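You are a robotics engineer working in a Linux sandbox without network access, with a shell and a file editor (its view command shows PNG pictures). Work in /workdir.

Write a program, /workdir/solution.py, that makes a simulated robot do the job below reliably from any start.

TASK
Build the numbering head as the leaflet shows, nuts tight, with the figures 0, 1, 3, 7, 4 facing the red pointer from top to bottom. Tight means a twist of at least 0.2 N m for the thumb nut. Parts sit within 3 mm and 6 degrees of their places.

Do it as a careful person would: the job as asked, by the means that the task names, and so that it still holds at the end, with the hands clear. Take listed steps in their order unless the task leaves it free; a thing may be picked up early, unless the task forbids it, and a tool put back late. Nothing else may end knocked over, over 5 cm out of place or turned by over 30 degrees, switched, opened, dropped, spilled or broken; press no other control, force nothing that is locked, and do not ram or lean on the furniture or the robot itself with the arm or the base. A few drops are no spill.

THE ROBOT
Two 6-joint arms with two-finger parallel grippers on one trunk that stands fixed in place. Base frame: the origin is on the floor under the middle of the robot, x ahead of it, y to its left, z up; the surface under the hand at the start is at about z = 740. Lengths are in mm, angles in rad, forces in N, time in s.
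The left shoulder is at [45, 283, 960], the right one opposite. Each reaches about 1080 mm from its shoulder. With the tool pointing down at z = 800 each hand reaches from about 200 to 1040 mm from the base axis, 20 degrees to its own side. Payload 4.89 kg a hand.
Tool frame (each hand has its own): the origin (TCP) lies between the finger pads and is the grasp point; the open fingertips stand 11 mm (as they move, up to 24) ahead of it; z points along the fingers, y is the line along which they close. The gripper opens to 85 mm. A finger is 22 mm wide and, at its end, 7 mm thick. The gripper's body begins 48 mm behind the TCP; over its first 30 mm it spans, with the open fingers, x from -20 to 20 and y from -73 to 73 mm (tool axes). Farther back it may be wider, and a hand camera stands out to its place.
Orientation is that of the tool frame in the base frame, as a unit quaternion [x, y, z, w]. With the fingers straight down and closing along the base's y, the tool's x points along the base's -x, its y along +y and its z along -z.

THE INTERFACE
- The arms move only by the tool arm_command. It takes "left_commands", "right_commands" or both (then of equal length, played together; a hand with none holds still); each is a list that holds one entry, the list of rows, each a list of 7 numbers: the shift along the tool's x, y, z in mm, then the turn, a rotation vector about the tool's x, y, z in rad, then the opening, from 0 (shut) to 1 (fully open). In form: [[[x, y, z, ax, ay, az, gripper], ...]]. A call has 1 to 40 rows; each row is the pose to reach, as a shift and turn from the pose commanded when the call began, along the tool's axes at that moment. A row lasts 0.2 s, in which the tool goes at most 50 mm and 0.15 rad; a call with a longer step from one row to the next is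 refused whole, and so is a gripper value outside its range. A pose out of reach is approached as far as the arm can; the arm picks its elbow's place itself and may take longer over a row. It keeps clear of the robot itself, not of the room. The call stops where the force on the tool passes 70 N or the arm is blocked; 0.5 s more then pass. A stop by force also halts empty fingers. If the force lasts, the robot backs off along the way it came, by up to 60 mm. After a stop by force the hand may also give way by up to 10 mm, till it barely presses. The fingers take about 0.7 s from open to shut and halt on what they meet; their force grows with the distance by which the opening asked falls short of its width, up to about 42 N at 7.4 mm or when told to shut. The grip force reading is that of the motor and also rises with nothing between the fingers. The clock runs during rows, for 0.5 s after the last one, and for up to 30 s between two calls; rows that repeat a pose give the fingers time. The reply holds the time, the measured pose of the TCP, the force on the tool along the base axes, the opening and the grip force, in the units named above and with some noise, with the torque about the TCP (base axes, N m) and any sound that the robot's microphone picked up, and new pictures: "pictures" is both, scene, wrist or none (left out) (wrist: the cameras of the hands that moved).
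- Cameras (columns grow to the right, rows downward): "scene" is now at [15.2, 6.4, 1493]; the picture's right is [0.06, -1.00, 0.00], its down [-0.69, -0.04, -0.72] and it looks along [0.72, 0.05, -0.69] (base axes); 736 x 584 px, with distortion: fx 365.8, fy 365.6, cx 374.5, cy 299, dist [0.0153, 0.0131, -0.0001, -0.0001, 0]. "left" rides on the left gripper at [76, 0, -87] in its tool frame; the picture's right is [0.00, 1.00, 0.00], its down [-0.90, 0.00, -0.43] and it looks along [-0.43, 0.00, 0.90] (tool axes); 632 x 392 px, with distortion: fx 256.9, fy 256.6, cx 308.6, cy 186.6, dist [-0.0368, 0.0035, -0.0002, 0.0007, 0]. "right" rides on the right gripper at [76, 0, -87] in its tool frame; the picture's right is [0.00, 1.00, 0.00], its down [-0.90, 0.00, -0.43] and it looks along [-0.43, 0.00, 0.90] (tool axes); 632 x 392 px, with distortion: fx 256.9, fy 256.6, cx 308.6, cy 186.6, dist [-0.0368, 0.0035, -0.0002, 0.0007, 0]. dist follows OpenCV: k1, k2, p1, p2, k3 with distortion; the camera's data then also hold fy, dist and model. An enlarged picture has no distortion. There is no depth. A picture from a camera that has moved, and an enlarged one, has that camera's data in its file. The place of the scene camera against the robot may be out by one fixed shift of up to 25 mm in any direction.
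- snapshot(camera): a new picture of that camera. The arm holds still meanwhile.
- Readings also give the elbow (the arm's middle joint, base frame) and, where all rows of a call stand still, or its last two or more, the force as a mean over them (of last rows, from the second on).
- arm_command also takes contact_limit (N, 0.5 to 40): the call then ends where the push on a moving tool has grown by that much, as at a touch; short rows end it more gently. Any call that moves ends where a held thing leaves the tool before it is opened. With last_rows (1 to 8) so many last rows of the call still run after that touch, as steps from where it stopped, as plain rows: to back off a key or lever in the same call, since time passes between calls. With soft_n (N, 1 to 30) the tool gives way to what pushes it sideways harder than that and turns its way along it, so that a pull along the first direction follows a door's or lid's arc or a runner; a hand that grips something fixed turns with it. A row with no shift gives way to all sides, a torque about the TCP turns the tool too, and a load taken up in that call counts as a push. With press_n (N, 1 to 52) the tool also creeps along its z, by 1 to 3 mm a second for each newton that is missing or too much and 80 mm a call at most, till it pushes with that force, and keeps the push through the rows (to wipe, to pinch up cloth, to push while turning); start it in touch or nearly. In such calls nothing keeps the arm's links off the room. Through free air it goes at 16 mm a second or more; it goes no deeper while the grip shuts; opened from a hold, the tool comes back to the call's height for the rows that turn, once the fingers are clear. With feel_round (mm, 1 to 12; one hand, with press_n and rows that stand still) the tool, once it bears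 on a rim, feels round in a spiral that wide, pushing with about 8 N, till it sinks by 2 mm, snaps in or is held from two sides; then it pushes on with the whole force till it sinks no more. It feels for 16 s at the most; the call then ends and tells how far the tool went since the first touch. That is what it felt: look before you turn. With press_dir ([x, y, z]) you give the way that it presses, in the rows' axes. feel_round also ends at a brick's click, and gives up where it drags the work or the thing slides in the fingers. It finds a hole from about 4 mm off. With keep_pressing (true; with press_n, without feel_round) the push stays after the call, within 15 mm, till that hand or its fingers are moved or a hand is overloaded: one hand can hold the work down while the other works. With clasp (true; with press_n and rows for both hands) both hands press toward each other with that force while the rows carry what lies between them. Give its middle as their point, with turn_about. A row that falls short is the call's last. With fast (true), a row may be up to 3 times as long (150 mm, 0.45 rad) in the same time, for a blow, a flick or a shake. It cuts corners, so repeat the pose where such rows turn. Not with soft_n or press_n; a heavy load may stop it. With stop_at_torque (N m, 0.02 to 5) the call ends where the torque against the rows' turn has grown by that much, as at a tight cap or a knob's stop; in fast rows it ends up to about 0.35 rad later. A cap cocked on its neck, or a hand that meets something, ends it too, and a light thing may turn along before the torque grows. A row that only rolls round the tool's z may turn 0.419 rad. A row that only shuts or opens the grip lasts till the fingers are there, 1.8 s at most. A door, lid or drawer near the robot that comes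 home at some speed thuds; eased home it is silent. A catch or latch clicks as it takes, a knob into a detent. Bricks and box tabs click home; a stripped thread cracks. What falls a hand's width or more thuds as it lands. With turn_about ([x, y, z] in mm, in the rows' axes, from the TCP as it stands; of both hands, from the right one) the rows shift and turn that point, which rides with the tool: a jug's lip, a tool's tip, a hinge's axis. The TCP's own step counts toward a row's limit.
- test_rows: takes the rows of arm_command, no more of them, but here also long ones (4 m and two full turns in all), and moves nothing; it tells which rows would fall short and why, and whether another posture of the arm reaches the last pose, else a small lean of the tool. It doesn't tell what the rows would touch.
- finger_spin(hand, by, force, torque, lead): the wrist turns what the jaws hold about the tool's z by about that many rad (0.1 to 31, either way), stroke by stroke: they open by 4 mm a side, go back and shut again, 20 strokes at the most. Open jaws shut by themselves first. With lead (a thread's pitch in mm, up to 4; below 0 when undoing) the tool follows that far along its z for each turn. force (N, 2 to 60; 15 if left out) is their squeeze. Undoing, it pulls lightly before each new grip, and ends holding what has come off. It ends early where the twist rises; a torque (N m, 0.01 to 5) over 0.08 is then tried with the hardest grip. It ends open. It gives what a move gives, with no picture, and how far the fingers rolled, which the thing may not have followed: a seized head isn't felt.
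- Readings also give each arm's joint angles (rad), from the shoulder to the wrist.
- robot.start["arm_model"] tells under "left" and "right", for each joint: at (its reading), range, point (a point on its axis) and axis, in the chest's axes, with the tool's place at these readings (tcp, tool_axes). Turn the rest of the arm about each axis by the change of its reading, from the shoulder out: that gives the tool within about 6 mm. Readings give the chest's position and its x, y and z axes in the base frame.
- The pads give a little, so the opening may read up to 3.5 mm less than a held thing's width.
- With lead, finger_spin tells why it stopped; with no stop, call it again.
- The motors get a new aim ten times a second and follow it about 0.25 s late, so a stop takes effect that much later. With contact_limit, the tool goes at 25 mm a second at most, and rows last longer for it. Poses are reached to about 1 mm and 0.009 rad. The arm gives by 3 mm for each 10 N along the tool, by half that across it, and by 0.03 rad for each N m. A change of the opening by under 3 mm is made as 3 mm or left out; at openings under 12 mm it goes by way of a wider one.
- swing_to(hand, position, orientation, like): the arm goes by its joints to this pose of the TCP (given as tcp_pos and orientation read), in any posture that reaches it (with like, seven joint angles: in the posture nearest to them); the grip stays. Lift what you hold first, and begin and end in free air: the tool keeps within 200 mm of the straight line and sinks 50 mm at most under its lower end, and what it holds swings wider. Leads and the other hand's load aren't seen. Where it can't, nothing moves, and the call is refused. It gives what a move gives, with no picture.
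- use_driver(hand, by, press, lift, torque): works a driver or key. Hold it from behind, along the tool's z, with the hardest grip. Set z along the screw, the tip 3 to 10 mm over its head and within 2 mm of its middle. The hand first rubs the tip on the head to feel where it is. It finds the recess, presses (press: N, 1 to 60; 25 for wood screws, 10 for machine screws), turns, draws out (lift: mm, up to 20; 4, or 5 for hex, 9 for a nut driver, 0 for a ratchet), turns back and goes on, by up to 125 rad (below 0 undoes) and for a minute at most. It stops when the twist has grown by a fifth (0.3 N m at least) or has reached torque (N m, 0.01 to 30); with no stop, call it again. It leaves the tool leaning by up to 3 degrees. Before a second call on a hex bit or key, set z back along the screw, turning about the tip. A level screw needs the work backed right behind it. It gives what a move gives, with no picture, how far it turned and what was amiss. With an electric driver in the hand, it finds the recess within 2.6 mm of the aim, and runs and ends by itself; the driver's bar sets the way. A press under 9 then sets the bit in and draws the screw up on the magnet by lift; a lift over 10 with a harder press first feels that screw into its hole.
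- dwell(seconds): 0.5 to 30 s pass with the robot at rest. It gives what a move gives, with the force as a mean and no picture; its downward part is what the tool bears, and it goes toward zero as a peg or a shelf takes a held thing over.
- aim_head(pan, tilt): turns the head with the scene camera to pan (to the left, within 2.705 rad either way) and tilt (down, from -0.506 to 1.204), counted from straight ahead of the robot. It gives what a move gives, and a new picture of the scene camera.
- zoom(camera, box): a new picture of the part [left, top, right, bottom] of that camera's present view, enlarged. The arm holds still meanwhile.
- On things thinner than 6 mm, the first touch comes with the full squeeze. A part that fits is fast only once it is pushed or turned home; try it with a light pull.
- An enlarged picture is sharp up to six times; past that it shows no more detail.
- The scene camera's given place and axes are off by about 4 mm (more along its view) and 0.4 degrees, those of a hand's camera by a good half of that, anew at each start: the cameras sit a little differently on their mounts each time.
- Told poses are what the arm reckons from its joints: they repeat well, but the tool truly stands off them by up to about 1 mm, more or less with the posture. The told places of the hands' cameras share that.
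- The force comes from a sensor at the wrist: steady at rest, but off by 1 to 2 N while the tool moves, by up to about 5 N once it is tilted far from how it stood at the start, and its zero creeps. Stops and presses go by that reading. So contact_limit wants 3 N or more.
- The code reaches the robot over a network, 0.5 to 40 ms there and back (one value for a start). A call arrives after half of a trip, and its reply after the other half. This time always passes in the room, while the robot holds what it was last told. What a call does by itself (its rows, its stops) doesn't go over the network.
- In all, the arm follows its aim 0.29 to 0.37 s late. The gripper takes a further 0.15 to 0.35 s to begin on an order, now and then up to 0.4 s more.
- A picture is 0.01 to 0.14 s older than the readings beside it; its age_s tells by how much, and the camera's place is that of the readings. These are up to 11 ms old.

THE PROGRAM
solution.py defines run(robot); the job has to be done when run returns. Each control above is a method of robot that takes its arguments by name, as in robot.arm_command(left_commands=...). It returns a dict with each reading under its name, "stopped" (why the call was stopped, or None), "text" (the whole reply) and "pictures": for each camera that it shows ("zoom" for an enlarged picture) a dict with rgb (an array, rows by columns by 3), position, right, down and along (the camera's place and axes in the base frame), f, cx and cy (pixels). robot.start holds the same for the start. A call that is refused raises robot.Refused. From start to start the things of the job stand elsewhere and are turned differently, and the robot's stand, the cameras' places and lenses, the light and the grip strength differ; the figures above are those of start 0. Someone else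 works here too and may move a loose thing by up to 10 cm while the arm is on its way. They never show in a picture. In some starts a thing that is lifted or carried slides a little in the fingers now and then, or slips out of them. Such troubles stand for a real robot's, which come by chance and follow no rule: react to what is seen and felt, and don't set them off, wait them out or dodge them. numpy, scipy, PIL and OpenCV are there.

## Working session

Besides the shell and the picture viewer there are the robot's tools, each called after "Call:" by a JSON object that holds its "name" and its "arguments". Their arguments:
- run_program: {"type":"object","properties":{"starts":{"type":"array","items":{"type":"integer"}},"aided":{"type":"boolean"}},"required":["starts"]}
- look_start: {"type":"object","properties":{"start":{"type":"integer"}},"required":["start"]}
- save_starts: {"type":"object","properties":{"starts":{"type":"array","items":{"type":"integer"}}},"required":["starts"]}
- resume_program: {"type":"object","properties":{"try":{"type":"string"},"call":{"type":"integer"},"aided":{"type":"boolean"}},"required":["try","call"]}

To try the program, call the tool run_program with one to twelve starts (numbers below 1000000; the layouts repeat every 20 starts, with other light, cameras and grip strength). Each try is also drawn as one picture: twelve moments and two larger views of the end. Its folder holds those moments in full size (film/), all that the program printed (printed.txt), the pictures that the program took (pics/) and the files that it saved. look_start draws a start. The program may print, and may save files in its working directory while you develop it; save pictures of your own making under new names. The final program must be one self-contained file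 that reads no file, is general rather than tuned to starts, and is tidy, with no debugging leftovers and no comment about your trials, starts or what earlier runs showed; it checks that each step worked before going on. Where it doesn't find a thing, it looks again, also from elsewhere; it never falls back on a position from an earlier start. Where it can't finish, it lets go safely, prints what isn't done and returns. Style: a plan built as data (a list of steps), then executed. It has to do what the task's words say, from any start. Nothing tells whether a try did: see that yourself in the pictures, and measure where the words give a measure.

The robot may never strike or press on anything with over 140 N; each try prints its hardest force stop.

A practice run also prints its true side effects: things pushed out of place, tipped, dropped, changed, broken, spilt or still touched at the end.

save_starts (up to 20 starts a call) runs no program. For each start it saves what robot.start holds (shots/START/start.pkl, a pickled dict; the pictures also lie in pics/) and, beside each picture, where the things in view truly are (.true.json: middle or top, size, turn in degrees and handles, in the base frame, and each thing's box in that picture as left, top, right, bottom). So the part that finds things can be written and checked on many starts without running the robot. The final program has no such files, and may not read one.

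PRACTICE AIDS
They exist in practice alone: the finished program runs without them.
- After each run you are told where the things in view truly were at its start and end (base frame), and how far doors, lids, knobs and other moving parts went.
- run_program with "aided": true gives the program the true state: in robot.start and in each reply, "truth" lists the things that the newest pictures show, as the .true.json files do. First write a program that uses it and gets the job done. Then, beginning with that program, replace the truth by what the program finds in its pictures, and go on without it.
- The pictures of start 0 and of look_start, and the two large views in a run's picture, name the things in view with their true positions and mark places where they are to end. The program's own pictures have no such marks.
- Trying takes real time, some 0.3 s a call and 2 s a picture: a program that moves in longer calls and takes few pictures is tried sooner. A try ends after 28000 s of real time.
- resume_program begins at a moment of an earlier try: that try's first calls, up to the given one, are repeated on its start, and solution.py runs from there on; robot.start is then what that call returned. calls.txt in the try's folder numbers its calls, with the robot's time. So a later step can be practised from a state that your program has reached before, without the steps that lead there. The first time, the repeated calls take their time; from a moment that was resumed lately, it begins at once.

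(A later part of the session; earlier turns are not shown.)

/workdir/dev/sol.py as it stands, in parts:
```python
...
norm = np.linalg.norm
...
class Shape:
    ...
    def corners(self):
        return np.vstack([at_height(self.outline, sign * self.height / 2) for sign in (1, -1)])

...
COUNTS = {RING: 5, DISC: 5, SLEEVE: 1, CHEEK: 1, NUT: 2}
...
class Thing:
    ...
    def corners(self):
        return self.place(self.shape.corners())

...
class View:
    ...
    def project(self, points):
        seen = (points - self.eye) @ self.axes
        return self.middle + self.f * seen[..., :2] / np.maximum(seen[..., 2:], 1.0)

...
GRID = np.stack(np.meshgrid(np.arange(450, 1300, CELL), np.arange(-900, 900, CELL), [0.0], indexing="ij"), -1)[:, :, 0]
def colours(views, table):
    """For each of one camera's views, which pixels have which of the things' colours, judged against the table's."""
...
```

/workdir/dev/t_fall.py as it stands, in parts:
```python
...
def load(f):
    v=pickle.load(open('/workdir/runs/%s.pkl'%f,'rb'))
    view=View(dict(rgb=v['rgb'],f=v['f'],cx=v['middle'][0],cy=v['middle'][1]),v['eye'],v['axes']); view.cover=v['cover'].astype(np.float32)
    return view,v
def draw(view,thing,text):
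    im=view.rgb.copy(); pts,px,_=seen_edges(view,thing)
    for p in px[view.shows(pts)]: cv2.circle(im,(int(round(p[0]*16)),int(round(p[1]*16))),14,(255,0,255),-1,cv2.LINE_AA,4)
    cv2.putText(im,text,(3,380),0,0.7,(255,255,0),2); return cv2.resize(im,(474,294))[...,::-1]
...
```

View /tmp/s.png

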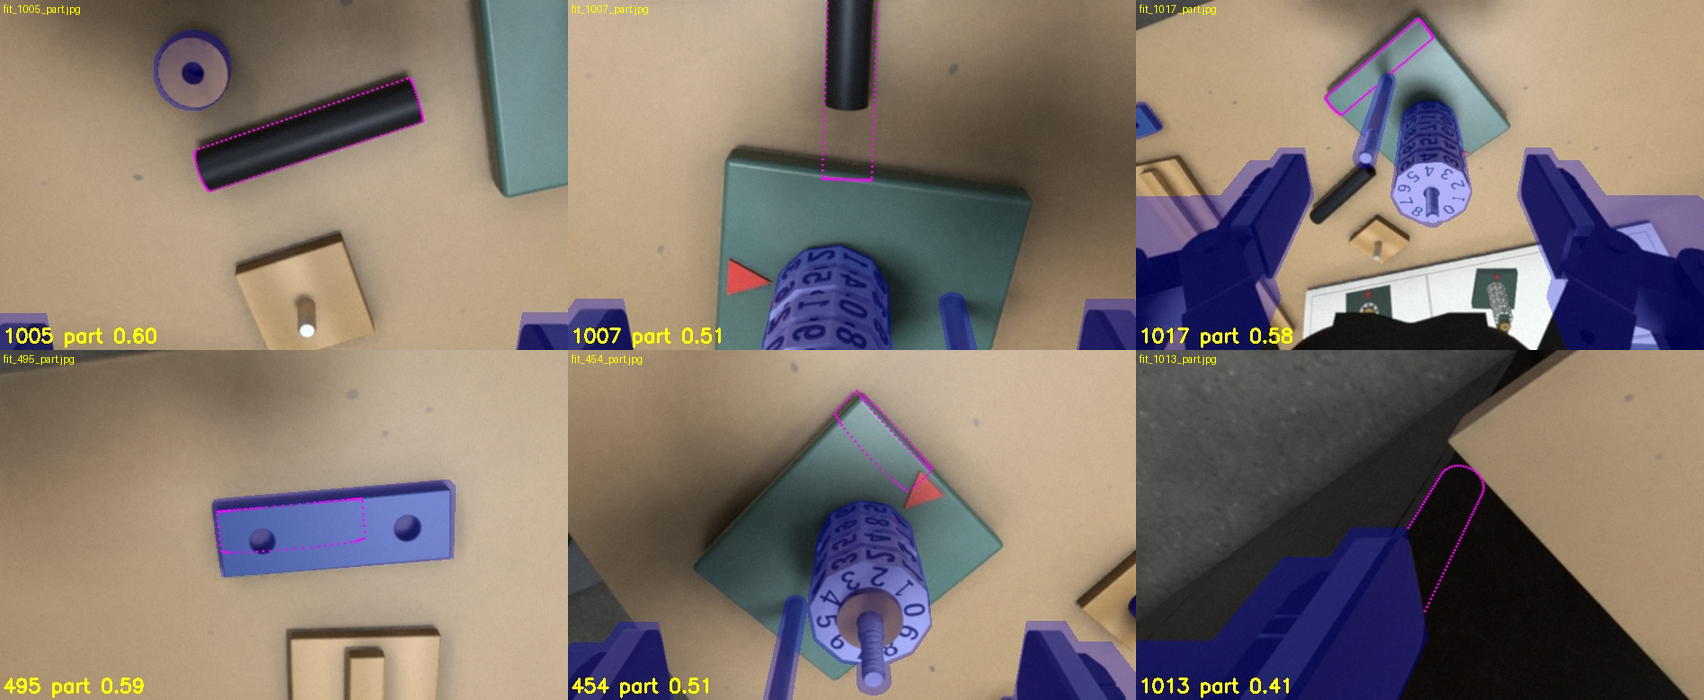

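```bash
cd /workdir && ls runs/0[34]*/view_*.pkl | wc -l; cat dev/t_ghost.py | head -30; cat > dev/t_col.py <<'E'
import sys,glob,pickle,cv2,numpy as np
sys.path.insert(0,'/workdir/dev')
from t_fall import *
table=(GRID[...,0]>560)&(GRID[...,0]<1180)&(abs(GRID[...,1])<700)
def share(view,thing,classes):
    body=cv2.fillConvexPoly(np.zeros(view.cover.shape,np.uint8),cv2.convexHull(view.project(thing.corners()).astype(np.int32)),1)>0
    return (classes[thing.shape.colour]&body).sum()/max(1,body.sum())
S={s.name:s for s in COUNTS}
res=[]
for f in sorted(glob.glob('/workdir/runs/0[34]*/view_*.pkl')):
    f=f[len('/workdir/runs/'):-4]
    v=pickle.load(open('/workdir/runs/%s.pkl'%f,'rb'))
    if S[v['name']].colour=='brass': continue
    view,v=load(f); th=Thing(S[v['name']],v['centre'],v['taxes'])
    n=f.split('_')[-1]
    lines=[l for l in open('/workdir/runs/%s/log.txt'%f.split('/')[0]) if l.startswith(str(int(n))+' ') and ' part ' in l]
    if not lines: continue
    q=float(lines[0].split()[-1])
    if q<0.40: continue
    try: s=share(view,th,next(colours([view],table)))
    except Trouble: s=-1
    res.append((s,q,f,v['name']))
pickle.dump(res,open('/tmp/col.pkl','wb'))
for name in S:
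    r=sorted(x for x in res if x[3]==name)
    print(name,len(r),np.histogram([x[0] for x in r],[-1,0,.05,.1,.2,.3,.4,.5,.6,.7,.8,1.01])[0])
E
time python3 dev/t_col.py
```

```text
1117
import sys,glob,re
sys.path.insert(0,'/workdir/dev')
from t_fall import *
SH={s.name:s for s in COUNTS}
def allround(view,thing):
    points,pixels,normals=seen_edges(view,thing)
    offsets,clearness=edge_offsets(view,pixels,normals,2.0)
    agree=np.where(view.shows(points),clearness*np.exp(-(offsets/1.2)**2),0.15)
    w=(normals@circle(1,16)[:8].T)**8
    return (agree@w/(w.sum(axis=0)+1e-6)), w.sum(axis=0), agree[view.shows(points)].mean()
out=[]
for f in sorted(glob.glob('/workdir/runs/*/view_*.pkl')):
    view,v=load(f[14:-4]); th=Thing(SH[v['name']],v['centre'],v['taxes'])
    if th.is_flat: continue
    a,w,q=allround(view,th)
    if not q>0.38: continue
    out.append((f[14:-4],v['name'],q,a[w>0.25*np.median(w)].min(),th))
print(len(out))
pickle.dump([(o[0],o[1],o[2],o[3]) for o in out],open('/tmp/ghost.pkl','wb'))
seen=[];ims=[]
for o in sorted(out,key=lambda o:o[3]):
    if any(s[0].split('/')[0]==o[0].split('/')[0] and norm(s[4].centre-o[4].centre)<8 and abs(s[3]-o[3])<0.1 for s in seen): continue
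    seen.append(o)
print(len(seen))
for o in seen[:48]:
    view,v=load(o[0]); ims.append(cv2.resize(draw(view,o[4],'%s q%.2f m%.2f'%(o[0].replace('_start','s').replace('/view',''),o[2],o[3])),(316,196)))
while len(ims)%6: ims.append(ims[0]*0)
cv2.imwrite('/tmp/s.png',np.vstack([np.hstack(ims[i:i+6]) for i in range(0,len(ims),6)]))
print([round(o[3],2) for o in seen[48:]])
spacer ring 0 [0 0 0 0 0 0 0 0 0 0 0]
figure disc 247 [  0  27  12  18  10   5   9   6  12  26 122]
distance sleeve 123 [ 0 49  5 10  2  4 15 14 19  2  3]
top cheek 7 [0 0 1 0 0 0 0 0 0 0 6]
thumb nut 0 [0 0 0 0 0 0 0 0 0 0 0]
real	0m27.648s
user	0m24.360s
sys	0m4.343s
```

```bash
cd /workdir && cat > dev/t_col2.py <<'E'
import sys,pickle,cv2,numpy as np
sys.path.insert(0,'/workdir/dev')
from t_fall import *
S={s.name:s for s in COUNTS}
res=sorted(pickle.load(open('/tmp/col.pkl','rb')))
seen=[];ims=[]
for s,q,f,name in res:
    if s>0.62: break
    view,v=load(f); th=Thing(S[name],v['centre'],v['taxes'])
    if any(a==f.split('/')[0] and norm(c-th.centre)<25 and abs(s-t)<0.12 for a,c,t in seen): continue
    seen.append((f.split('/')[0],th.centre,s))
    ims.append(cv2.resize(draw(view,th,'%s s%.2f q%.2f %s'%(f.replace('_start','s').replace('/view',''),s,q,name[-4:])),(316,196)))
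print(len(ims))
while len(ims)%6: ims.append(ims[0]*0)
cv2.imwrite('/tmp/s.png',np.vstack([np.hstack(ims[i:i+6]) for i in range(0,len(ims),6)]))
E
python3 dev/t_col2.py
```

```text
75
```

View /tmp/s.png

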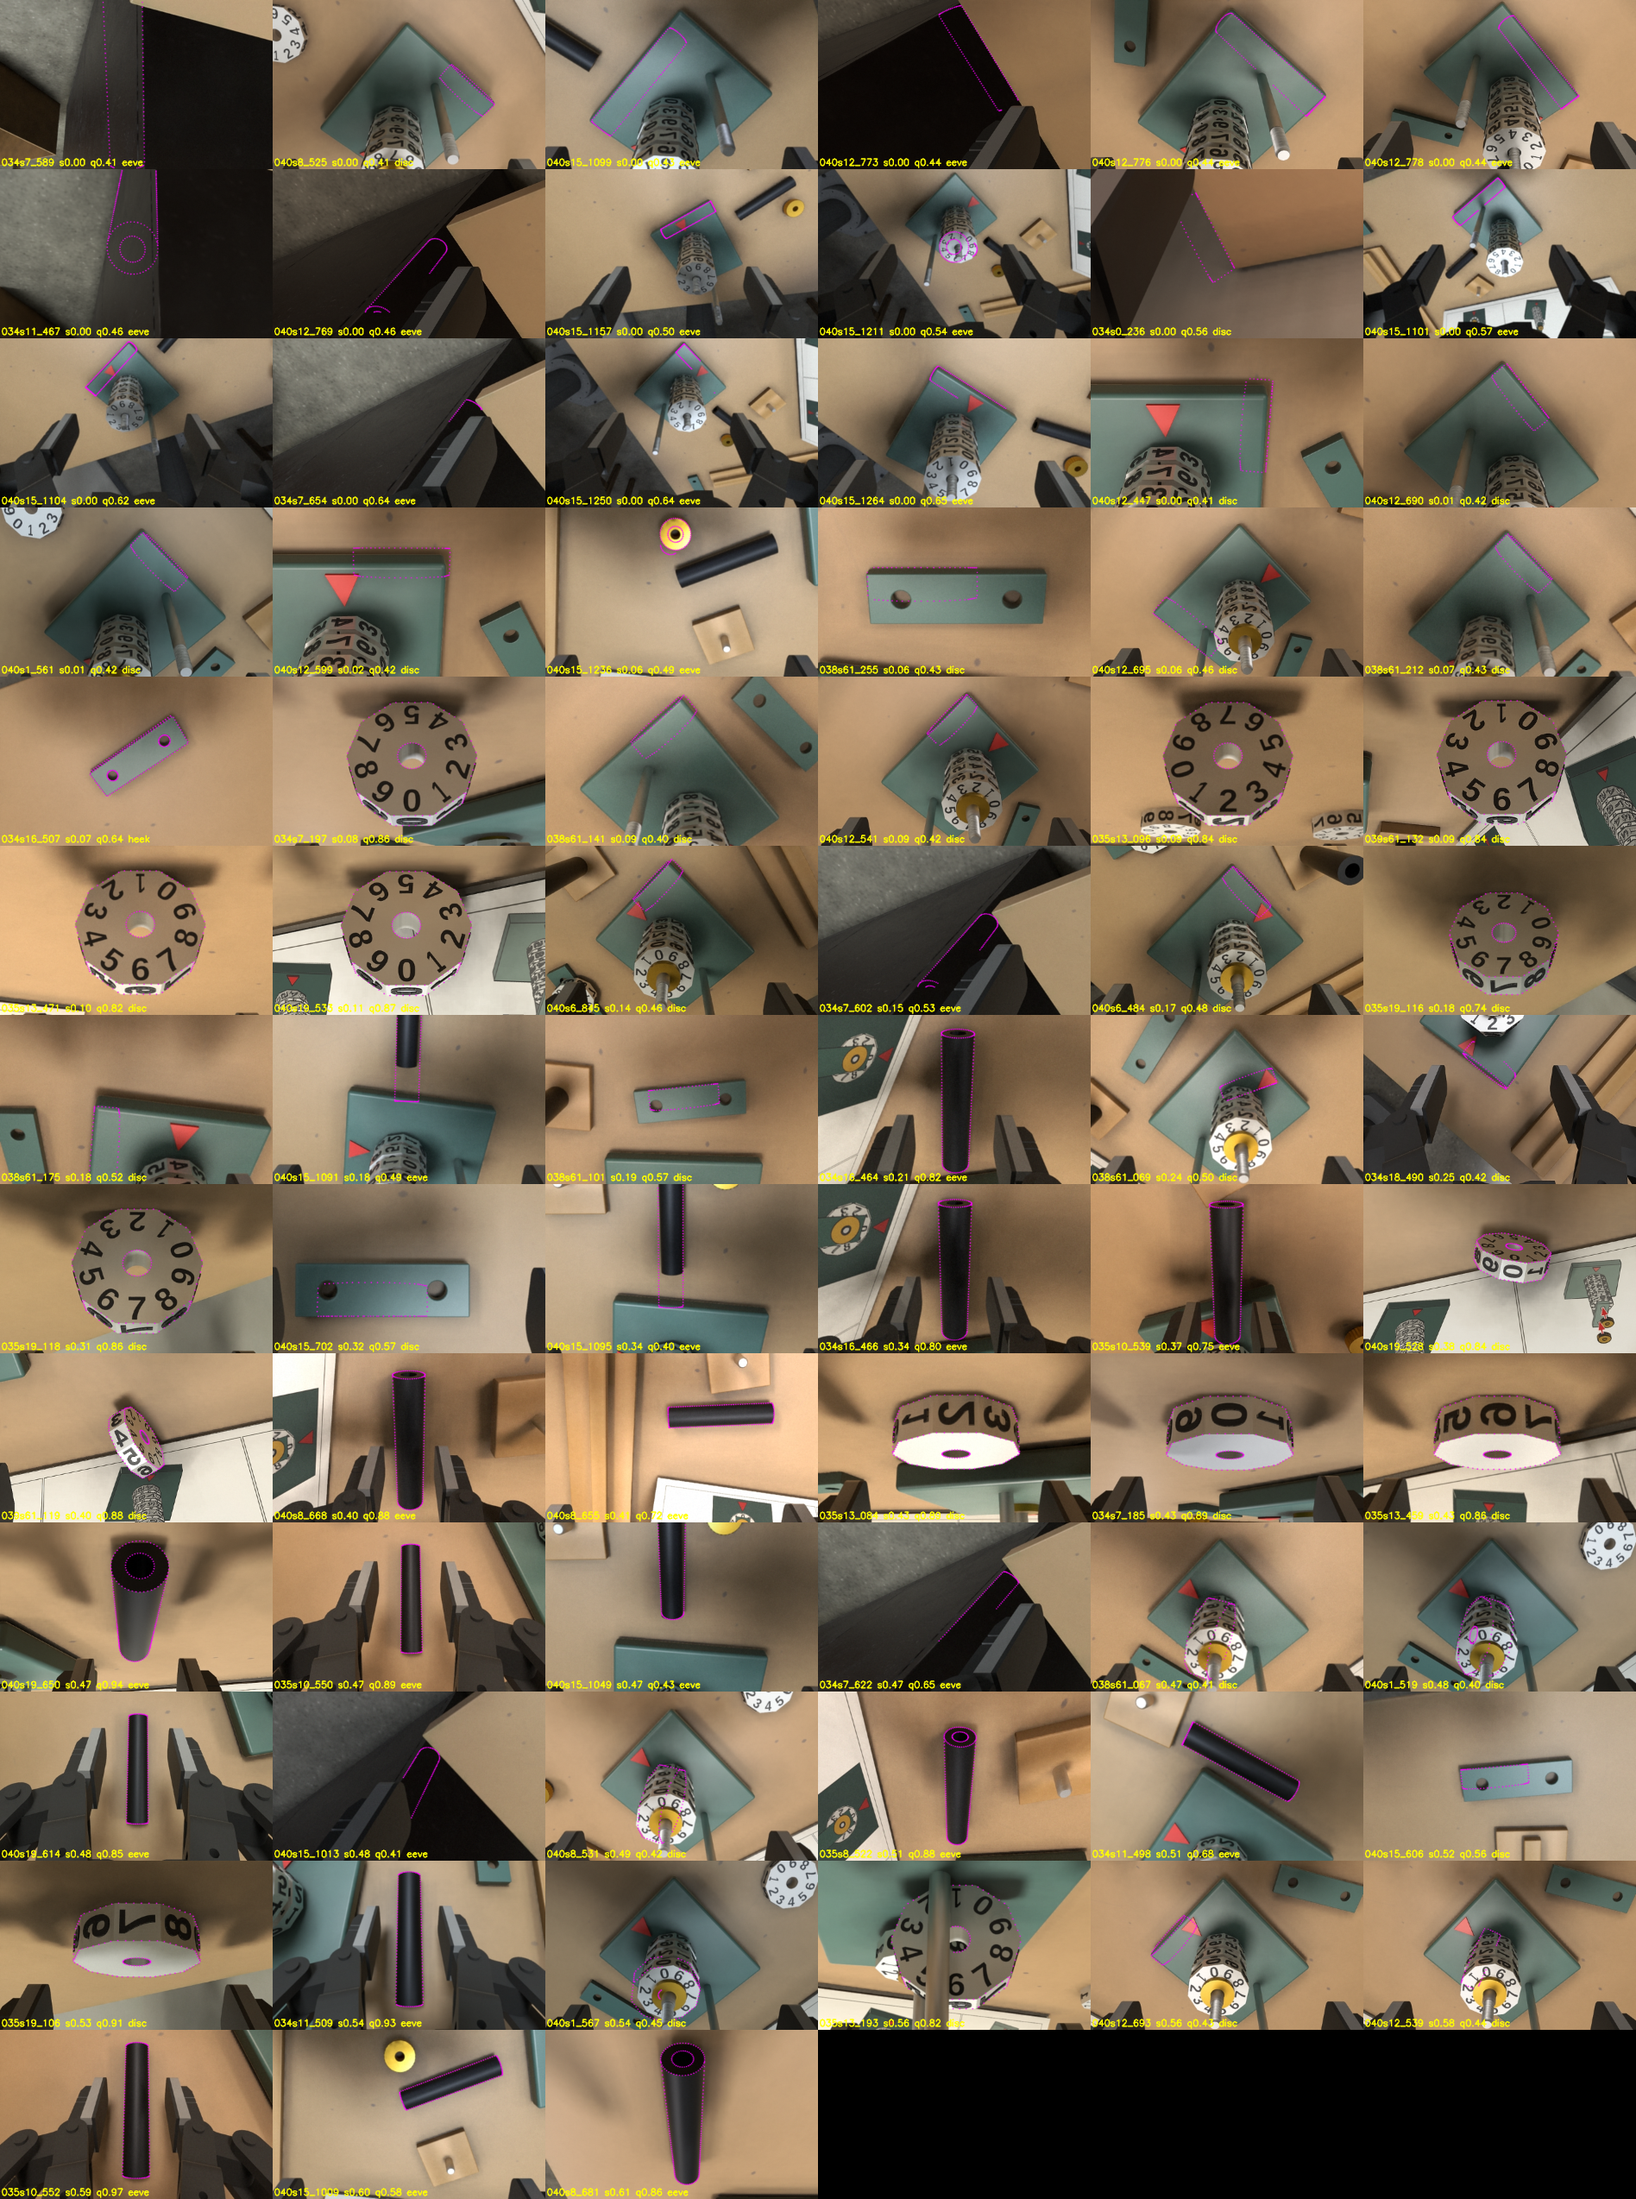

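```bash
cd /workdir && grep -n "STEP\|TROUBLE\|DROP" runs/040_start3/log.txt | head -20; sed -n 44,125p runs/040_start3/log.txt | cut -c1-200
```

```text
1:0 t0 STEP find the base and the parts
16:30 t65 STEP bring the base within reach
20:40 t89 STEP put on the ring under figure 4
27:49 t104 DROP spacer ring 11 19 [867.9    4.85 869.85  -0.41   0.16]
28:50 t107 TROUBLE let go on purpose
45:77 t151 STEP put on the disc with figure 4
54:89 t182 DROP figure disc 17 26 [854.06 215.74 845.63  -2.9   -0.01]
55:90 t184 TROUBLE let go on purpose
75:115 t232 TROUBLE the figure disc can't be turned where it is
82:126 t252 TROUBLE the figure disc can't be turned where it is
89:136 t271 TROUBLE the figure disc can't be turned where it is
96:146 t290 TROUBLE the figure disc can't be turned where it is
103:156 t309 TROUBLE the figure disc can't be turned where it is
110:166 t327 TROUBLE the figure disc can't be turned where it is
77 t151 seat ring[893.16 113.53 760.22] y-4.0 a[-0.4 -0.2] 0.51 ring[893.2  113.39 760.5 ] y-4.1 a[0. 0.]
77 t151 STEP put on the disc with figure 4
77 t151 grasp left [834.2  490.92 763.14  -0.02   0.  ] 64.80 True
83 t168 read 0.81303084 0.32823431 0.37498274
83 t168 part disc[830.3  488.16 749.36] y-49.1 a[0. 0.] 0.85
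83 t168 grasp left [830.3  488.16 763.7   -1.17   0.  ] 64.80 True
85 t172 read 0.78702533 0.32851002 0.41846478
85 t172 part disc[831.02 488.93 749.14] y-49.1 a[0. 0.] 0.89
85 t172 grasp left [831.02 488.93 763.48  -1.17   0.  ] 64.80 True
87 t177 grip [ 0.48 -0.63  0.12] 46.80 [0.3, -0.7, 0.5]
89 t182 DROP figure disc 17 26 [854.06 215.74 845.63  -2.9   -0.01]
90 t184 TROUBLE let go on purpose
96 t191 base base[880.27 113.72 749.34] y-3.9 a[ 0.  -0.1] 0.76
96 t191 survey base[880.27 113.72 749.34] y-3.9 a[ 0.  -0.1] leaflet[1070.81  188.    872.16] y0.0 a[-50.8   0. ] board[ 888.41 -222.71  744.  ] y-21.9 a[0. 0.] disc[871.24 378.75 746.5 ] y9.2 a[0. 0.
96 t191 newcomers [862.   6.   0.] [890. 218.   0.]
96 t191 grasp left [855.41 202.88 763.14  -1.21   0.  ] 64.80 True
100 t204 plain disc[857.6  198.59 747.85] y5.5 a[-0.8 -0.6] 0.37 any disc[855.58 204.13 757.16] y-78.2 a[ 0.1 19.5] 0.85
100 t204 read 0.82644093 0.33252934 0.37226135
100 t204 part disc[855.58 204.13 757.16] y-152.4 a[ -0.1 -19.5] 0.81
100 t204 grasp left [855.58 204.13 771.5   -1.57   0.  ] 64.80 True
102 t215 read 0.80539066 0.33027592 0.39984453
102 t215 part disc[856.03 203.99 757.21] y-152.2 a[  0.  -19.5] 0.91
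102 t215 grasp left [856.03 203.99 771.55  -1.57   0.  ] 64.80 True
104 t220 grip [-0.03  0.11  0.95] 48.00 [-0.3, -0.7, 0.5]
107 t225 base base[877.43 115.15 751.04] y-3.6 a[0.3 0.2] 0.75
108 t225 held disc[-0.1   0.28 15.3 ] y-117.9 a[-19.3   0.2] 0.93 disc[-0.13  0.   15.29] y-117.9 a[-19.4   0.3]
110 t227 over [  0.11  -0.17 112.53]
111 t230 lowered 837.73 [ 0.21  0.33 74.73] [0.1, -0.4, 0.3]
114 t232 base base[877.55 115.2  751.16] y-3.7 a[0.2 0.2] 0.72
115 t232 seat disc[891.75 114.93 771.96] y-136.2 a[0.2 0.2] 0.78 disc[892.05 114.75 769.5 ] y-147.7 a[0. 0.]
115 t232 read 0.7646657 0.32054847 0.3973034
115 t232 TROUBLE the figure disc can't be turned where it is
121 t240 base base[880.25 113.69 749.33] y-3.9 a[ 0.1 -0.1] 0.76
121 t240 survey base[880.25 113.69 749.33] y-3.9 a[ 0.1 -0.1] leaflet[1070.81  190.    872.16] y0.0 a[-50.8   0. ] board[ 888.41 -222.71  744.  ] y-21.9 a[0. 0.] disc[871.2 378.8 746.5] y9.3 a[0. 0.] 
121 t240 newcomers [862.   6.   0.]
125 t252 base base[878.12 114.09 751.28] y-3.6 a[-0.2  0. ] 0.65
126 t252 seat disc[891.85 113.46 772.25] y-136.1 a[-0.1 -0.1] 0.71 disc[891.58 113.26 769.5 ] y-147.6 a[0. 0.]
126 t252 read 0.66842806 0.27201146 0.39824578
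126 t252 TROUBLE the figure disc can't be turned where it is
132 t260 base base[880.26 113.7  749.32] y-3.9 a[ 0.1 -0.1] 0.76
132 t260 survey base[880.26 113.7  749.32] y-3.9 a[ 0.1 -0.1] leaflet[1070.81  190.    872.16] y0.0 a[-50.8   0. ] board[ 888.41 -222.71  744.  ] y-21.9 a[0. 0.] disc[871.2  378.79 746.5 ] y9.3 a[0. 0
132 t260 newcomers [862.   6.   0.]
135 t271 base base[878.16 114.09 751.18] y-3.5 a[-0.3  0. ] 0.67
136 t271 seat disc[891.94 113.61 771.96] y-136.0 a[-0.1 -0.1] 0.71 disc[891.61 113.26 769.5 ] y-147.5 a[0. 0.]
136 t271 read 0.6581693 0.26299214 0.3966146
136 t271 TROUBLE the figure disc can't be turned where it is
142 t278 base base[880.22 113.69 749.35] y-3.9 a[ 0.1 -0.1] 0.76
142 t278 survey base[880.22 113.69 749.35] y-3.9 a[ 0.1 -0.1] leaflet[1070.81  188.    872.16] y0.0 a[-50.8   0. ] board[ 888.41 -222.71  744.  ] y-21.9 a[0. 0.] disc[856.64 241.96 746.5 ] y14.9 a[0. 
142 t278 newcomers [862.   6.   0.]
145 t290 base base[877.97 114.01 748.25] y-3.6 a[-0.1 -0.1] 0.69
146 t290 seat disc[892.07 113.49 772.07] y-136.1 a[-0.2 -0. ] 0.71 disc[891.82 113.03 769.5 ] y-147.6 a[0. 0.]
146 t290 read 0.6668504 0.26860225 0.39125276
146 t290 TROUBLE the figure disc can't be turned where it is
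152 t297 base base[880.25 113.7  749.32] y-3.9 a[ 0.1 -0.1] 0.76
152 t297 survey base[880.25 113.7  749.32] y-3.9 a[ 0.1 -0.1] leaflet[1070.81  188.    872.16] y0.0 a[-50.8   0. ] board[ 888.41 -222.71  744.  ] y-21.9 a[0. 0.] disc[856.98 -51.83 746.5 ] y9.2 a[0. 0
152 t297 newcomers [862.   6.   0.]
155 t309 base base[878.2  114.18 751.18] y-3.6 a[-0.3 -0.1] 0.69
156 t309 seat disc[891.83 113.55 772.17] y-136.1 a[-0.2 -0.1] 0.72 disc[891.56 113.17 769.5 ] y-147.6 a[0. 0.]
156 t309 read 0.6563114 0.2636319 0.39378092
156 t309 TROUBLE the figure disc can't be turned where it is
162 t316 base base[880.24 113.7  749.33] y-3.9 a[ 0.1 -0.1] 0.76
162 t316 survey base[880.24 113.7  749.33] y-3.9 a[ 0.1 -0.1] leaflet[1070.81  190.    872.16] y0.0 a[-50.8   0. ] board[ 888.41 -222.71  744.  ] y-21.9 a[0. 0.] disc[871.26 378.84 746.5 ] y9.3 a[0. 0
162 t316 newcomers [862.   6.   0.]
165 t327 base base[877.85 114.33 751.2 ] y-3.6 a[-0.2 -0. ] 0.67
166 t327 seat disc[891.65 113.71 772.17] y-136.0 a[-0.2 -0.2] 0.71 disc[891.32 113.36 769.5 ] y-147.6 a[0. 0.]
166 t327 read 0.6708482 0.27364886 0.39812016
166 t327 TROUBLE the figure disc can't be turned where it is
```

```bash
cd /workdir && grep -n "STEP\|TROUBLE\|DROP" runs/040_start6/log.txt | tail -14; n=$(grep -n "DROP" runs/040_start6/log.txt | tail -1 | cut -d: -f1); sed -n "$n,+50p" runs/040_start6/log.txt | cut -c1-420
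```

```text
244:336 t638 DROP figure disc 25 38 [737.48  -6.08 802.07  -2.43  -0.16]
245:337 t640 TROUBLE let go on purpose
269:366 t688 STEP put on the ring under figure 0
276:375 t703 DROP spacer ring 9 14 [ 864.98 -192.48  914.17    0.01    0.01]
277:376 t706 TROUBLE let go on purpose
296:404 t748 STEP put on the disc with figure 0
305:414 t770 DROP figure disc 32 33 [ 752.88 -107.64  916.48    2.36   -0.  ]
306:415 t772 TROUBLE let go on purpose
321:429 t800 TROUBLE the figure disc isn't where it was
336:444 t833 TROUBLE the figure disc isn't where it was
396:557 t1283 TROUBLE the figure disc isn't where it was
439:643 t1580 TROUBLE the figure disc isn't where it was
499:751 t1978 TROUBLE the figure disc isn't where it was
559:863 t2409 TROUBLE the figure disc isn't where it was
414 t770 DROP figure disc 32 33 [ 752.88 -107.64  916.48    2.36   -0.  ]
415 t772 TROUBLE let go on purpose
420 t777 base base[ 758.73 -130.36  749.14] y9.0 a[0.1 0.2] 0.70
420 t777 survey base[ 758.73 -130.36  749.14] y9.0 a[0.1 0.2] leaflet[1020.81   54.    872.16] y0.0 a[-50.8   0. ] board[ 817.02 -270.54  744.  ] y0.4 a[0. 0.] disc[781.05   6.2  746.5 ] y8.8 a[0. 0.] nut[ 638.3  -341.72  747.  ] y0.3 a[0. 0.] nut[ 799.77 -374.14  747.  ] y0.1 a[0. 0.] sleeve[ 877.74 -101.48  795.  ] y-1.7 a[0. 0.]
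420 t777 newcomers [744.  -8.   0.]
423 t788 base base[ 759.93 -130.11  748.81] y9.0 a[ 0.1 -0.4] 0.79
424 t788 seat disc[ 773.74 -128.84  823.49] y-25.1 a[ 0.1 -0.3] 0.64 disc[ 773.9  -128.71  823.5 ] y-27.0 a[0. 0.]
424 t788 read 0.66906565 0.29816127 0.3936683
424 t788 grasp right [781.05   6.2  763.14   1.1    0.  ] 64.80 True
427 t793 plain disc[775.36   5.74 751.06] y11.8 a[-1.  -1.5] 0.40 any disc[775.8    6.67 749.82] y22.2 a[-3.8 -4.9] 0.47
427 t793 read -0.19666263 0.007507831 0.2800488
427 t793 part disc[775.8    6.67 749.82] y22.2 a[-3.8 -4.9] 0.43
427 t793 grasp right [775.8    6.67 764.16   0.91   0.  ] 64.80 True
429 t800 plain disc[775.72   6.23 751.03] y34.0 a[-1.3 -4.7] 0.42 any disc[775.1    6.15 754.48] y-101.2 a[ -4.6 -14.8] 0.33
429 t800 read 0.14298113 0.0070598572 0.35427815
429 t800 part disc[775.72   6.23 751.03] y34.0 a[-1.3 -4.7] 0.42
429 t800 TROUBLE the figure disc isn't where it was
435 t810 base base[ 758.73 -130.35  749.22] y9.0 a[0.1 0.2] 0.71
435 t810 survey base[ 758.73 -130.35  749.22] y9.0 a[0.1 0.2] leaflet[1020.81   54.    872.16] y0.0 a[-50.8   0. ] board[ 817.02 -270.54  744.  ] y0.4 a[0. 0.] disc[780.96   6.28 746.5 ] y9.1 a[0. 0.] nut[ 638.37 -341.73  747.  ] y0.3 a[0. 0.] nut[ 799.85 -374.21  747.  ] y0.1 a[0. 0.] sleeve[ 877.64 -101.49  795.  ] y-1.6 a[0. 0.]
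435 t810 newcomers [742.  -8.   0.]
438 t821 base base[ 759.76 -129.96  749.02] y9.0 a[ 0.2 -0.4] 0.80
439 t821 seat disc[ 773.68 -128.75  823.52] y-25.0 a[ 0.3 -0.3] 0.66 disc[ 773.94 -128.61  823.5 ] y-27.0 a[0. 0.]
439 t821 read 0.6687733 0.29963392 0.4013084
439 t821 grasp right [780.96   6.28 763.14   1.1    0.  ] 64.80 True
442 t826 plain disc[774.92   5.87 751.12] y13.7 a[-0.5 -1.4] 0.38 any disc[775.01   6.62 750.25] y6.2 a[-0.4 -5.1] 0.53
442 t826 read 0.6725195 0.26505485 0.41920298
442 t826 part disc[775.01   6.62 750.25] y6.2 a[-0.4 -5.1] 0.49
442 t826 grasp right [775.01   6.62 764.59   1.49   0.  ] 64.80 True
444 t833 plain disc[775.32   8.15 749.23] y2.3 a[-3.8 -6.9] 0.41 any disc[774.49   7.19 752.67] y-80.0 a[-0.6 13. ] 0.33
444 t833 read 0.35686848 0.067798525 0.44983482
444 t833 part disc[775.32   8.15 749.23] y2.3 a[-3.8 -6.9] 0.41
444 t833 TROUBLE the figure disc isn't where it was
450 t844 base base[ 758.68 -130.35  749.17] y9.0 a[0.1 0.2] 0.70
450 t844 survey base[ 758.68 -130.35  749.17] y9.0 a[0.1 0.2] leaflet[1020.81   54.    872.16] y0.0 a[-50.8   0. ] board[ 817.02 -270.54  744.  ] y0.4 a[0. 0.] disc[781.13   6.31 746.5 ] y9.3 a[0. 0.] nut[ 638.33 -341.8   747.  ] y0.3 a[0. 0.] nut[ 799.92 -374.27  747.  ] y0.1 a[0. 0.] sleeve[ 877.74 -101.49  795.  ] y-1.6 a[0. 0.]
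450 t844 newcomers [742.  -8.   0.]
453 t854 base base[ 759.93 -130.15  748.92] y9.0 a[ 0.1 -0.4] 0.80
454 t854 seat disc[ 773.74 -128.83  823.41] y-25.0 a[ 0.2 -0.3] 0.64 disc[ 773.91 -128.79  823.5 ] y-27.0 a[0. 0.]
454 t854 read 0.6708121 0.30028164 0.39732122
459 t860 base base[ 758.65 -130.36  749.18] y9.0 a[0.1 0.2] 0.71
459 t860 survey base[ 758.65 -130.36  749.18] y9.0 a[0.1 0.2] leaflet[1020.81   54.    872.16] y0.0 a[-50.8   0. ] board[ 817.02 -270.54  744.  ] y0.4 a[0. 0.] disc[780.85   6.26 746.5 ] y3.0 a[0. 0.] nut[ 638.33 -341.7   747.  ] y0.3 a[0. 0.] nut[ 799.77 -374.13  747.  ] y0.1 a[0. 0.] sleeve[ 877.58 -101.42  795.  ] y-1.7 a[0. 0.]
459 t860 newcomers
463 t872 plain disc[1129.58 -344.35  746.25] y-12.8 a[0.2 0. ] 0.09 any disc[1120.02 -368.02  759.04] y-0.9 a[-37.5  -1. ] 0.07
463 t872 part disc[1129.58 -344.35  746.25] y-12.8 a[-0. -0.] 0.09
469 t894 plain disc[1108.59  633.76  747.1 ] y-13.7 a[-0.2  0.1] 0.17 any disc[1126.36  670.43  763.08] y-76.0 a[-37.   43.8] 0.20
469 t894 part disc[1108.59  633.76  747.1 ] y-13.7 a[-0. -0.] 0.17
474 t913 plain disc[1156.18 -234.1   746.73] y-1.2 a[0.4 0.3] 0.09 any disc[1119.7  -244.42  758.78] y0.5 a[36.8 -1.4] 0.06
474 t913 part disc[1156.18 -234.1   746.73] y-1.2 a[-0. -0.] 0.09
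476 t922 plain disc[ 761.75 -139.17  764.85] y-17.2 a[-0.4 -0.1] 0.23 any disc[ 727.49 -188.05  781.41] y-109.9 a[  9.5 -56.5] 0.36
476 t922 part disc[ 727.49 -188.05  781.41] y-109.9 a[  9.5 -56.5] 0.32
478 t936 plain disc[ 707.19 -105.21  765.48] y10.7 a[-0.5  0.2] 0.20 any disc[711.63 -86.79 781.68] y-76.9 a[ 11.4 -56.1] 0.31
478 t936 part disc[711.63 -86.79 781.68] y-76.9 a[ 11.4 -56.1] 0.27
```

```bash
cd /workdir && sed -n 1,44p runs/040_start3/log.txt | cut -c1-170; cat dev/offline.py | head -60
```

```text
0 t0 STEP find the base and the parts
7 t7 base base[913.68 117.87 762.29] y3.0 a[-0.  -0.2] 0.70
10 t26 base base[902.38 109.46 748.3 ] y3.7 a[-0.1  0.3] 0.70
12 t29 base base[901.19 109.77 752.99] y3.2 a[0.2 0.2] 0.81
14 t35 base base[898.19 109.69 749.64] y3.3 a[-0.1 -0.2] 0.71
14 t35 eye error [ 0.13  1.51 -1.31]
19 t49 base base[903.43 108.86 743.45] y2.7 a[0.2 0.1] 0.78
21 t52 base base[901.3  107.79 744.11] y2.8 a[ 0.2 -0.2] 0.74
23 t58 base base[902.05 110.55 744.74] y2.9 a[-0.1  0.2] 0.77
23 t58 eye error [-1.78 -0.8   4.88]
26 t65 base base[913.7  117.85 762.2 ] y3.0 a[-0.  -0.2] 0.70
26 t65 head shift [-12.01  -9.22 -12.58]
30 t65 base base[902.02 108.7  749.38] y3.0 a[-0.  -0.2] 0.70
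30 t65 survey base[902.02 108.7  749.38] y3.0 a[-0.  -0.2] leaflet[1070.81  188.    872.16] y0.0 a[-50.8   0. ] board[ 887.59 -224.76  744.  ] y-21.9 a[0. 0.] disc[871.17
30 t65 newcomers
30 t65 STEP bring the base within reach
34 t78 base base[899.87 109.4  751.24] y3.3 a[-0.1  0.1] 0.59
36 t83 grip [-0.47  0.35  0.54] 8.10 [0.2, -0.3, 0.4]
40 t89 base base[878.54 114.37 750.94] y-3.6 a[-0.2  0.2] 0.65
40 t89 STEP put on the ring under figure 4
40 t89 grasp left [ 775.89 -179.88  776.34   -0.38    0.16] 44 True
43 t96 part ring[ 774.37 -177.22  760.62] y-23.0 a[0. 0.] 0.91
43 t96 grasp left [ 773.25 -176.74  778.17   -0.4     0.16] 44 True
45 t97 part ring[ 774.06 -176.82  760.76] y-23.5 a[0. 0.] 0.89
45 t97 grasp left [ 772.83 -176.29  778.29   -0.41    0.16] 44 True
47 t100 grip [ 0.37 -0.51  0.41] 26.00 [0.1, -0.5, 0.5]
49 t104 DROP spacer ring 11 19 [867.9    4.85 869.85  -0.41   0.16]
50 t107 TROUBLE let go on purpose
57 t115 base base[880.25 113.72 749.35] y-3.9 a[ 0.  -0.1] 0.76
57 t115 survey base[880.25 113.72 749.35] y-3.9 a[ 0.  -0.1] leaflet[1070.81  190.    872.16] y0.0 a[-50.8   0. ] board[ 888.39 -222.76  744.  ] y-21.9 a[0. 0.] disc[871.
57 t115 newcomers [862.   6.   0.]
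57 t115 grasp right [ 827.82 -200.77  776.17   -0.38    0.47] 44 True
61 t129 part ring[ 831.47 -199.59  758.78] y-22.7 a[0. 0.] 0.85
61 t129 grasp right [ 827.68 -198.01  776.36   -0.4     0.47] 44 True
63 t132 part ring[ 831.74 -199.94  758.75] y-22.5 a[0. 0.] 0.86
63 t132 grasp right [ 827.97 -198.37  776.34   -0.39    0.47] 44 True
65 t136 grip [-0.17  0.07  0.16] 26.00 [-0.4, 0.5, 0.7]
68 t142 base base[878.85 114.99 749.29] y-4.0 a[ 0.2 -0.1] 0.77
69 t142 held ring[ 3.79 -0.08 18.5 ] y179.9 a[-25.9   0.1] 0.85 ring[ 4.21  0.   17.77] y179.9 a[-25.9   0.1]
71 t144 over [  0.89   0.1  117.09]
72 t148 lowered 811.39 [ 1.09 -0.3  53.39] [0.2, 1.1, 0.5]
75 t151 base base[878.7  114.57 749.44] y-4.1 a[ 0.3 -0.1] 0.77
76 t151 seat ring[892.81 113.71 760.74] y-3.6 a[-0.2 -0.1] 0.48 ring[893.2  113.39 760.5 ] y-4.1 a[0. 0.]
77 t151 seat ring[893.16 113.53 760.22] y-4.0 a[-0.4 -0.2] 0.51 ring[893.2  113.39 760.5 ] y-4.1 a[0. 0.]
"""Plans every step on all layouts from the truth; prints grasps that are indirect or missing."""
import sys; sys.path.insert(0,'/workdir/dev')
from dbg import *
KIND={'spacer ring':RING,'figure disc':DISC,'thumb nut':NUT,'distance sleeve':SLEEVE,'top cheek':CHEEK}
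def truth(n):
    seen={}
    for m in [k for k in (n,n+20,n+40,n+1000) if glob.glob('/workdir/shots/%d'%k)]:
        for f in glob.glob('/workdir/shots/%d/pics/*.true.json'%m):
            for t in json.load(open(f))['things']: seen[(t['name'],round(t['centre'][0]/10),round(t['centre'][1]/10))]=t
    return list(seen.values())
def layout(n):
    b=Bench(FakeRobot(n)); T=truth(n)
    for t in T:
        c=np.array(t['centre']); yaw=np.radians(t['yaw']-90)
        if t['name'] in KIND:
            sh=KIND[t['name']]
            if any(norm(o.centre-c)<12 for o in b.loose): continue
            b.loose.append(standing(sh,c,{RING:RAIL_Z,SLEEVE:750}.get(sh,740),yaw))
        elif 'base' in t['name']: b.base=standing(BASE,c,yaw=yaw)
    b.find_holders(b.loose)
    c=load('/workdir/shots/%d/pics/000_scene.png'%n)
    D=[t for t in json.load(open('/workdir/shots/%d/pics/000_scene.true.json'%n))['things']]
    from scipy.optimize import least_squares
    e=least_squares(lambda e:np.concatenate([proj(c,np.array(t['centre'])-e)-[(t['box'][0]+t['box'][2])/2,(t['box'][1]+t['box'][3])/2] for t in D if 'box' in t and t['name'] in('figure disc','thumb nut','spacer ring')]+[e*0.03]),np.zeros(3),loss='soft_l1').x
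    c['rgb']=cv2.undistort(c['rgb'],np.array([[c['f'],0,c['cx']],[0,c['f'],c['cy']],[0,0,1]]),np.array(c['dist']))
    m=TableMap([[View(c,c['position']+e)]]); b.table=m.table
    try: b.leaflet=m.leaflet()
    except Trouble: print('no leaflet'); b.leaflet=Thing(LEAFLET,np.array([1500,0,872.]))
    for a in b.arms: a.bound=np.max(a.sign*GRID[b.table][:,1])-WALL_GAP
    return b
def plan_part0(b,part,seat):
    round_base=b.obstacles(b.base.centre,leave_out=part)
    def price_after(arm,pose):
        held=in_tool(part,pose); q=resting_tilt(held)[1]
        if q or (part.shape is DISC and part.lean>1): return DETOUR*(1+2*q)
        return min(DETOUR,choose_threading(b,arm,held,seat,pose[3],round_base)[0])
    return choose_grasp(b,part,price_after)
def plan_part(*a):
    g=plan_part0(*a)
    if g is None: raise Trouble('none')
    return g
if __name__=='__main__':
  for n in map(int,sys.argv[1:]):
    b=layout(n); out=[]
    for step in make_plan():
        if step.action is not Job.mount: continue
        s=step.arguments[0]
        P=[t for t in b.loose if t.shape is s.shape]
        if not P: out.append('?'); b.filled.append(s); continue
        part=min(P,key=lambda t:(t.distance(b.base)>90,t.centre[0]))
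        try: g=plan_part(b,part,s); out.append('%s%.0f%s'%(g.arm.side[0].upper(),np.degrees(g.pose[4]),'' if g.direct else '*'))
        except Trouble as t: out.append('NONE(%s)'%s.shape.name)
        b.loose.remove(part); b.filled.append(s)
    print(n,[round(a.bound) for a in b.arms],b.leaflet.centre[:2].round(),' '.join(out),flush=True)
```

```bash
cd /workdir && python3 - <<'E'
import re,glob,numpy as np
rows=[]
for f in sorted(glob.glob('runs/03[4-9]*/log.txt')+glob.glob('runs/040*/log.txt')):
    d=[];b=[]
    for l in open(f):
        m=re.match(r'\d+ t\d+ seat (\w+)\[([^\]]*)\] \S+ a\[[^\]]*\] ([\d.]+) \w+\[([^\]]*)\]',l)
        if m and float(m[3])>0.55 and m[1]=='disc':
            dz=float(m[2].split()[2])-float(m[4].split()[2])
            if abs(dz)<6:d.append(dz)
        m=re.match(r'\d+ t\d+ base base\[([^\]]*)\]',l)
        if m: b.append(float(m[1].split()[2])-749)
    if d: print(f[5:-8],'disc dz %.1f..%.1f'%(min(d),max(d)),'base dz pct',np.percentile(b[8:] or [0],[5,50,95]).round(1),[l.split('error')[1].strip() for l in open(f) if 'eye error' in l])
E
```

```text
034_start0 disc dz 0.4..0.4 base dz pct [-0.2  0.   0.2] ['[-0.05 -1.28 -0.25]', '[ 0.51 -0.97 -0.16]']
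034_start11 disc dz 0.2..2.1 base dz pct [-0.3  0.   1.4] ['[ 3.43 -2.36 -2.59]', '[ 3.69 -0.04 -3.23]']
034_start16 disc dz -0.1..0.7 base dz pct [-0.3  0.1  0.5] ['[ 2.12 -0.38 -4.25]', '[ 0.52  0.63 -2.97]']
034_start18 disc dz -0.3..0.2 base dz pct [-0.4  0.   0.2] ['[-0.81  2.31 -0.67]', '[ 0.14 -1.47 -1.13]']
034_start2 disc dz 0.2..0.4 base dz pct [-0.1  0.1  0.1] ['[-0.67  0.96 -1.54]', '[-0.74 -3.46  6.  ]']
034_start5 disc dz 0.2..0.4 base dz pct [-0.2 -0.   0.1] ['[-2.43  1.07  3.75]', '[ 0.45 -1.72  1.49]']
034_start7 disc dz -0.1..0.5 base dz pct [-0.3  0.1  0.3] ['[ 3.17 -1.08 -2.36]', '[-0.09 -0.56  1.4 ]']
034_start9 disc dz -0.2..0.1 base dz pct [-0.3 -0.   0.1] ['[-2.8  -2.57  4.23]', '[-3.1  -1.91  2.32]']
035_start1 disc dz -0.2..0.8 base dz pct [-0.3  0.1  0.8] ['[-2.08  1.75 -2.  ]', '[ 2.6  -2.14 -1.01]']
035_start10 disc dz -0.2..0.3 base dz pct [-0.4 -0.   0.1] ['[-0.26 -0.53 -3.42]', '[-2.32 -1.66 -0.62]']
035_start12 disc dz -0.5..0.4 base dz pct [-0.2 -0.   0.1] ['[-1.91  0.42 -0.85]', '[-0.71  0.02  0.58]']
035_start13 disc dz -0.2..0.5 base dz pct [-0.2 -0.   0.3] ['[ 2.12  0.82 -2.75]', '[-0.52 -1.71  0.92]']
035_start15 disc dz 0.4..1.1 base dz pct [-0.2 -0.   0.2] ['[ 0.57 -2.64  0.05]', '[ 1.45  2.07 -1.35]']
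035_start19 disc dz -0.4..0.5 base dz pct [-0.4 -0.1  0.1] ['[ 2.    0.53 -0.41]', '[-0.23  2.53  2.56]']
035_start4 disc dz -0.3..0.7 base dz pct [-0.4  0.1  0.3] ['[ 3.02  0.68 -3.41]', '[-0.07 -2.04 -3.82]']
035_start6 disc dz -0.2..0.6 base dz pct [-0.3  0.   0.2] ['[-1.1  -0.71  4.31]', '[ 0.19  0.58 -1.11]']
035_start8 disc dz -0.3..0.4 base dz pct [-0.4  0.   0.2] ['[ 1.01 -1.37 -3.53]', '[-2.09 -2.42  4.4 ]']
036_start103 disc dz 0.1..0.5 base dz pct [-0.2  0.   0.3] ['[ 1.48  3.19 -0.42]', '[-1.03  3.89 -0.46]']
036_start52 disc dz 0.2..0.6 base dz pct [-0.2  0.1  0.2] ['[ 1.02 -0.61  0.9 ]', '[-2.53 -2.78  2.33]']
036_start53 disc dz -0.2..0.4 base dz pct [-0.5 -0.1  0.2] ['[-2.52 -0.3   4.05]', '[-1.51 -0.51 -0.45]']
036_start55 disc dz -0.0..0.6 base dz pct [-0.3 -0.   0.2] ['[-1.01  2.24 -1.74]', '[ 1.14 -0.13  1.12]']
036_start56 disc dz 0.3..0.7 base dz pct [-0.9 -0.1  0.2] ['[0.9  0.25 2.06]', '[-1.31 -2.53  3.67]']
036_start57 disc dz -0.3..0.9 base dz pct [-0.5  0.4  1.6] ['[-1.59  1.52  3.66]', '[-0.02 -0.99 -1.23]']
036_start59 disc dz -0.0..0.5 base dz pct [-0.4 -0.   0.3] ['[ 0.48 -0.42 -1.74]', '[-1.04  0.08 -2.22]']
036_start60 disc dz 0.1..2.3 base dz pct [-0.1  1.3  1.7] ['[ 0.3  -0.24 -2.42]', '[ 1.09 -0.49 -1.51]']
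036_start61 disc dz -0.4..1.4 base dz pct [-0.2  0.   0.1] ['[ 0.71  1.13 -0.89]', '[-4.32 -0.03  2.77]']
036_start62 disc dz 0.0..0.5 base dz pct [-0.4 -0.2  0.2] ['[-1.85 -0.15  2.26]', '[-2.19 -1.16  2.11]']
038_start61 disc dz 0.3..0.3 base dz pct [-0.3 -0.1  1.4] ['[ 0.67  0.95 -0.94]', '[-4.21  0.01  2.75]']
039_start61 disc dz 0.1..0.3 base dz pct [-0.3 -0.1  1.5] ['[ 0.86  1.18 -0.89]', '[-4.2   0.11  2.68]']
040_start1 disc dz -0.3..0.5 base dz pct [-0.4 -0.1  0.4] ['[-2.05  1.76 -2.09]', '[ 2.46 -2.22 -1.09]']
040_start12 disc dz -0.6..0.7 base dz pct [-0.4 -0.   0.1] ['[-1.82  0.35 -0.94]', '[-0.81 -0.03  0.65]']
040_start15 disc dz -0.1..0.9 base dz pct [-0.5  0.   0.1] ['[ 0.58 -2.5  -0.  ]', '[ 1.65  2.01 -1.29]']
040_start19 disc dz -0.3..0.7 base dz pct [-0.3  0.   0.3] ['[ 2.1   0.59 -0.48]', '[-0.39  2.63  2.89]']
040_start3 disc dz 2.5..2.8 base dz pct [0.2 0.4 2.2] ['[ 0.13  1.51 -1.31]', '[-1.78 -0.8   4.88]']
040_start4 disc dz -0.0..0.5 base dz pct [-0.2  0.1  0.3] ['[ 2.82  0.62 -3.16]', '[ 0.1  -2.06 -3.95]']
040_start6 disc dz -0.1..0.4 base dz pct [-0.3  0.   0.3] ['[-1.11 -0.79  4.36]', '[ 0.39  0.76 -1.17]']
040_start8 disc dz -0.6..0.7 base dz pct [-0.3 -0.   0.2] ['[ 1.03 -1.41 -3.58]', '[-2.05 -2.38  4.41]']
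```

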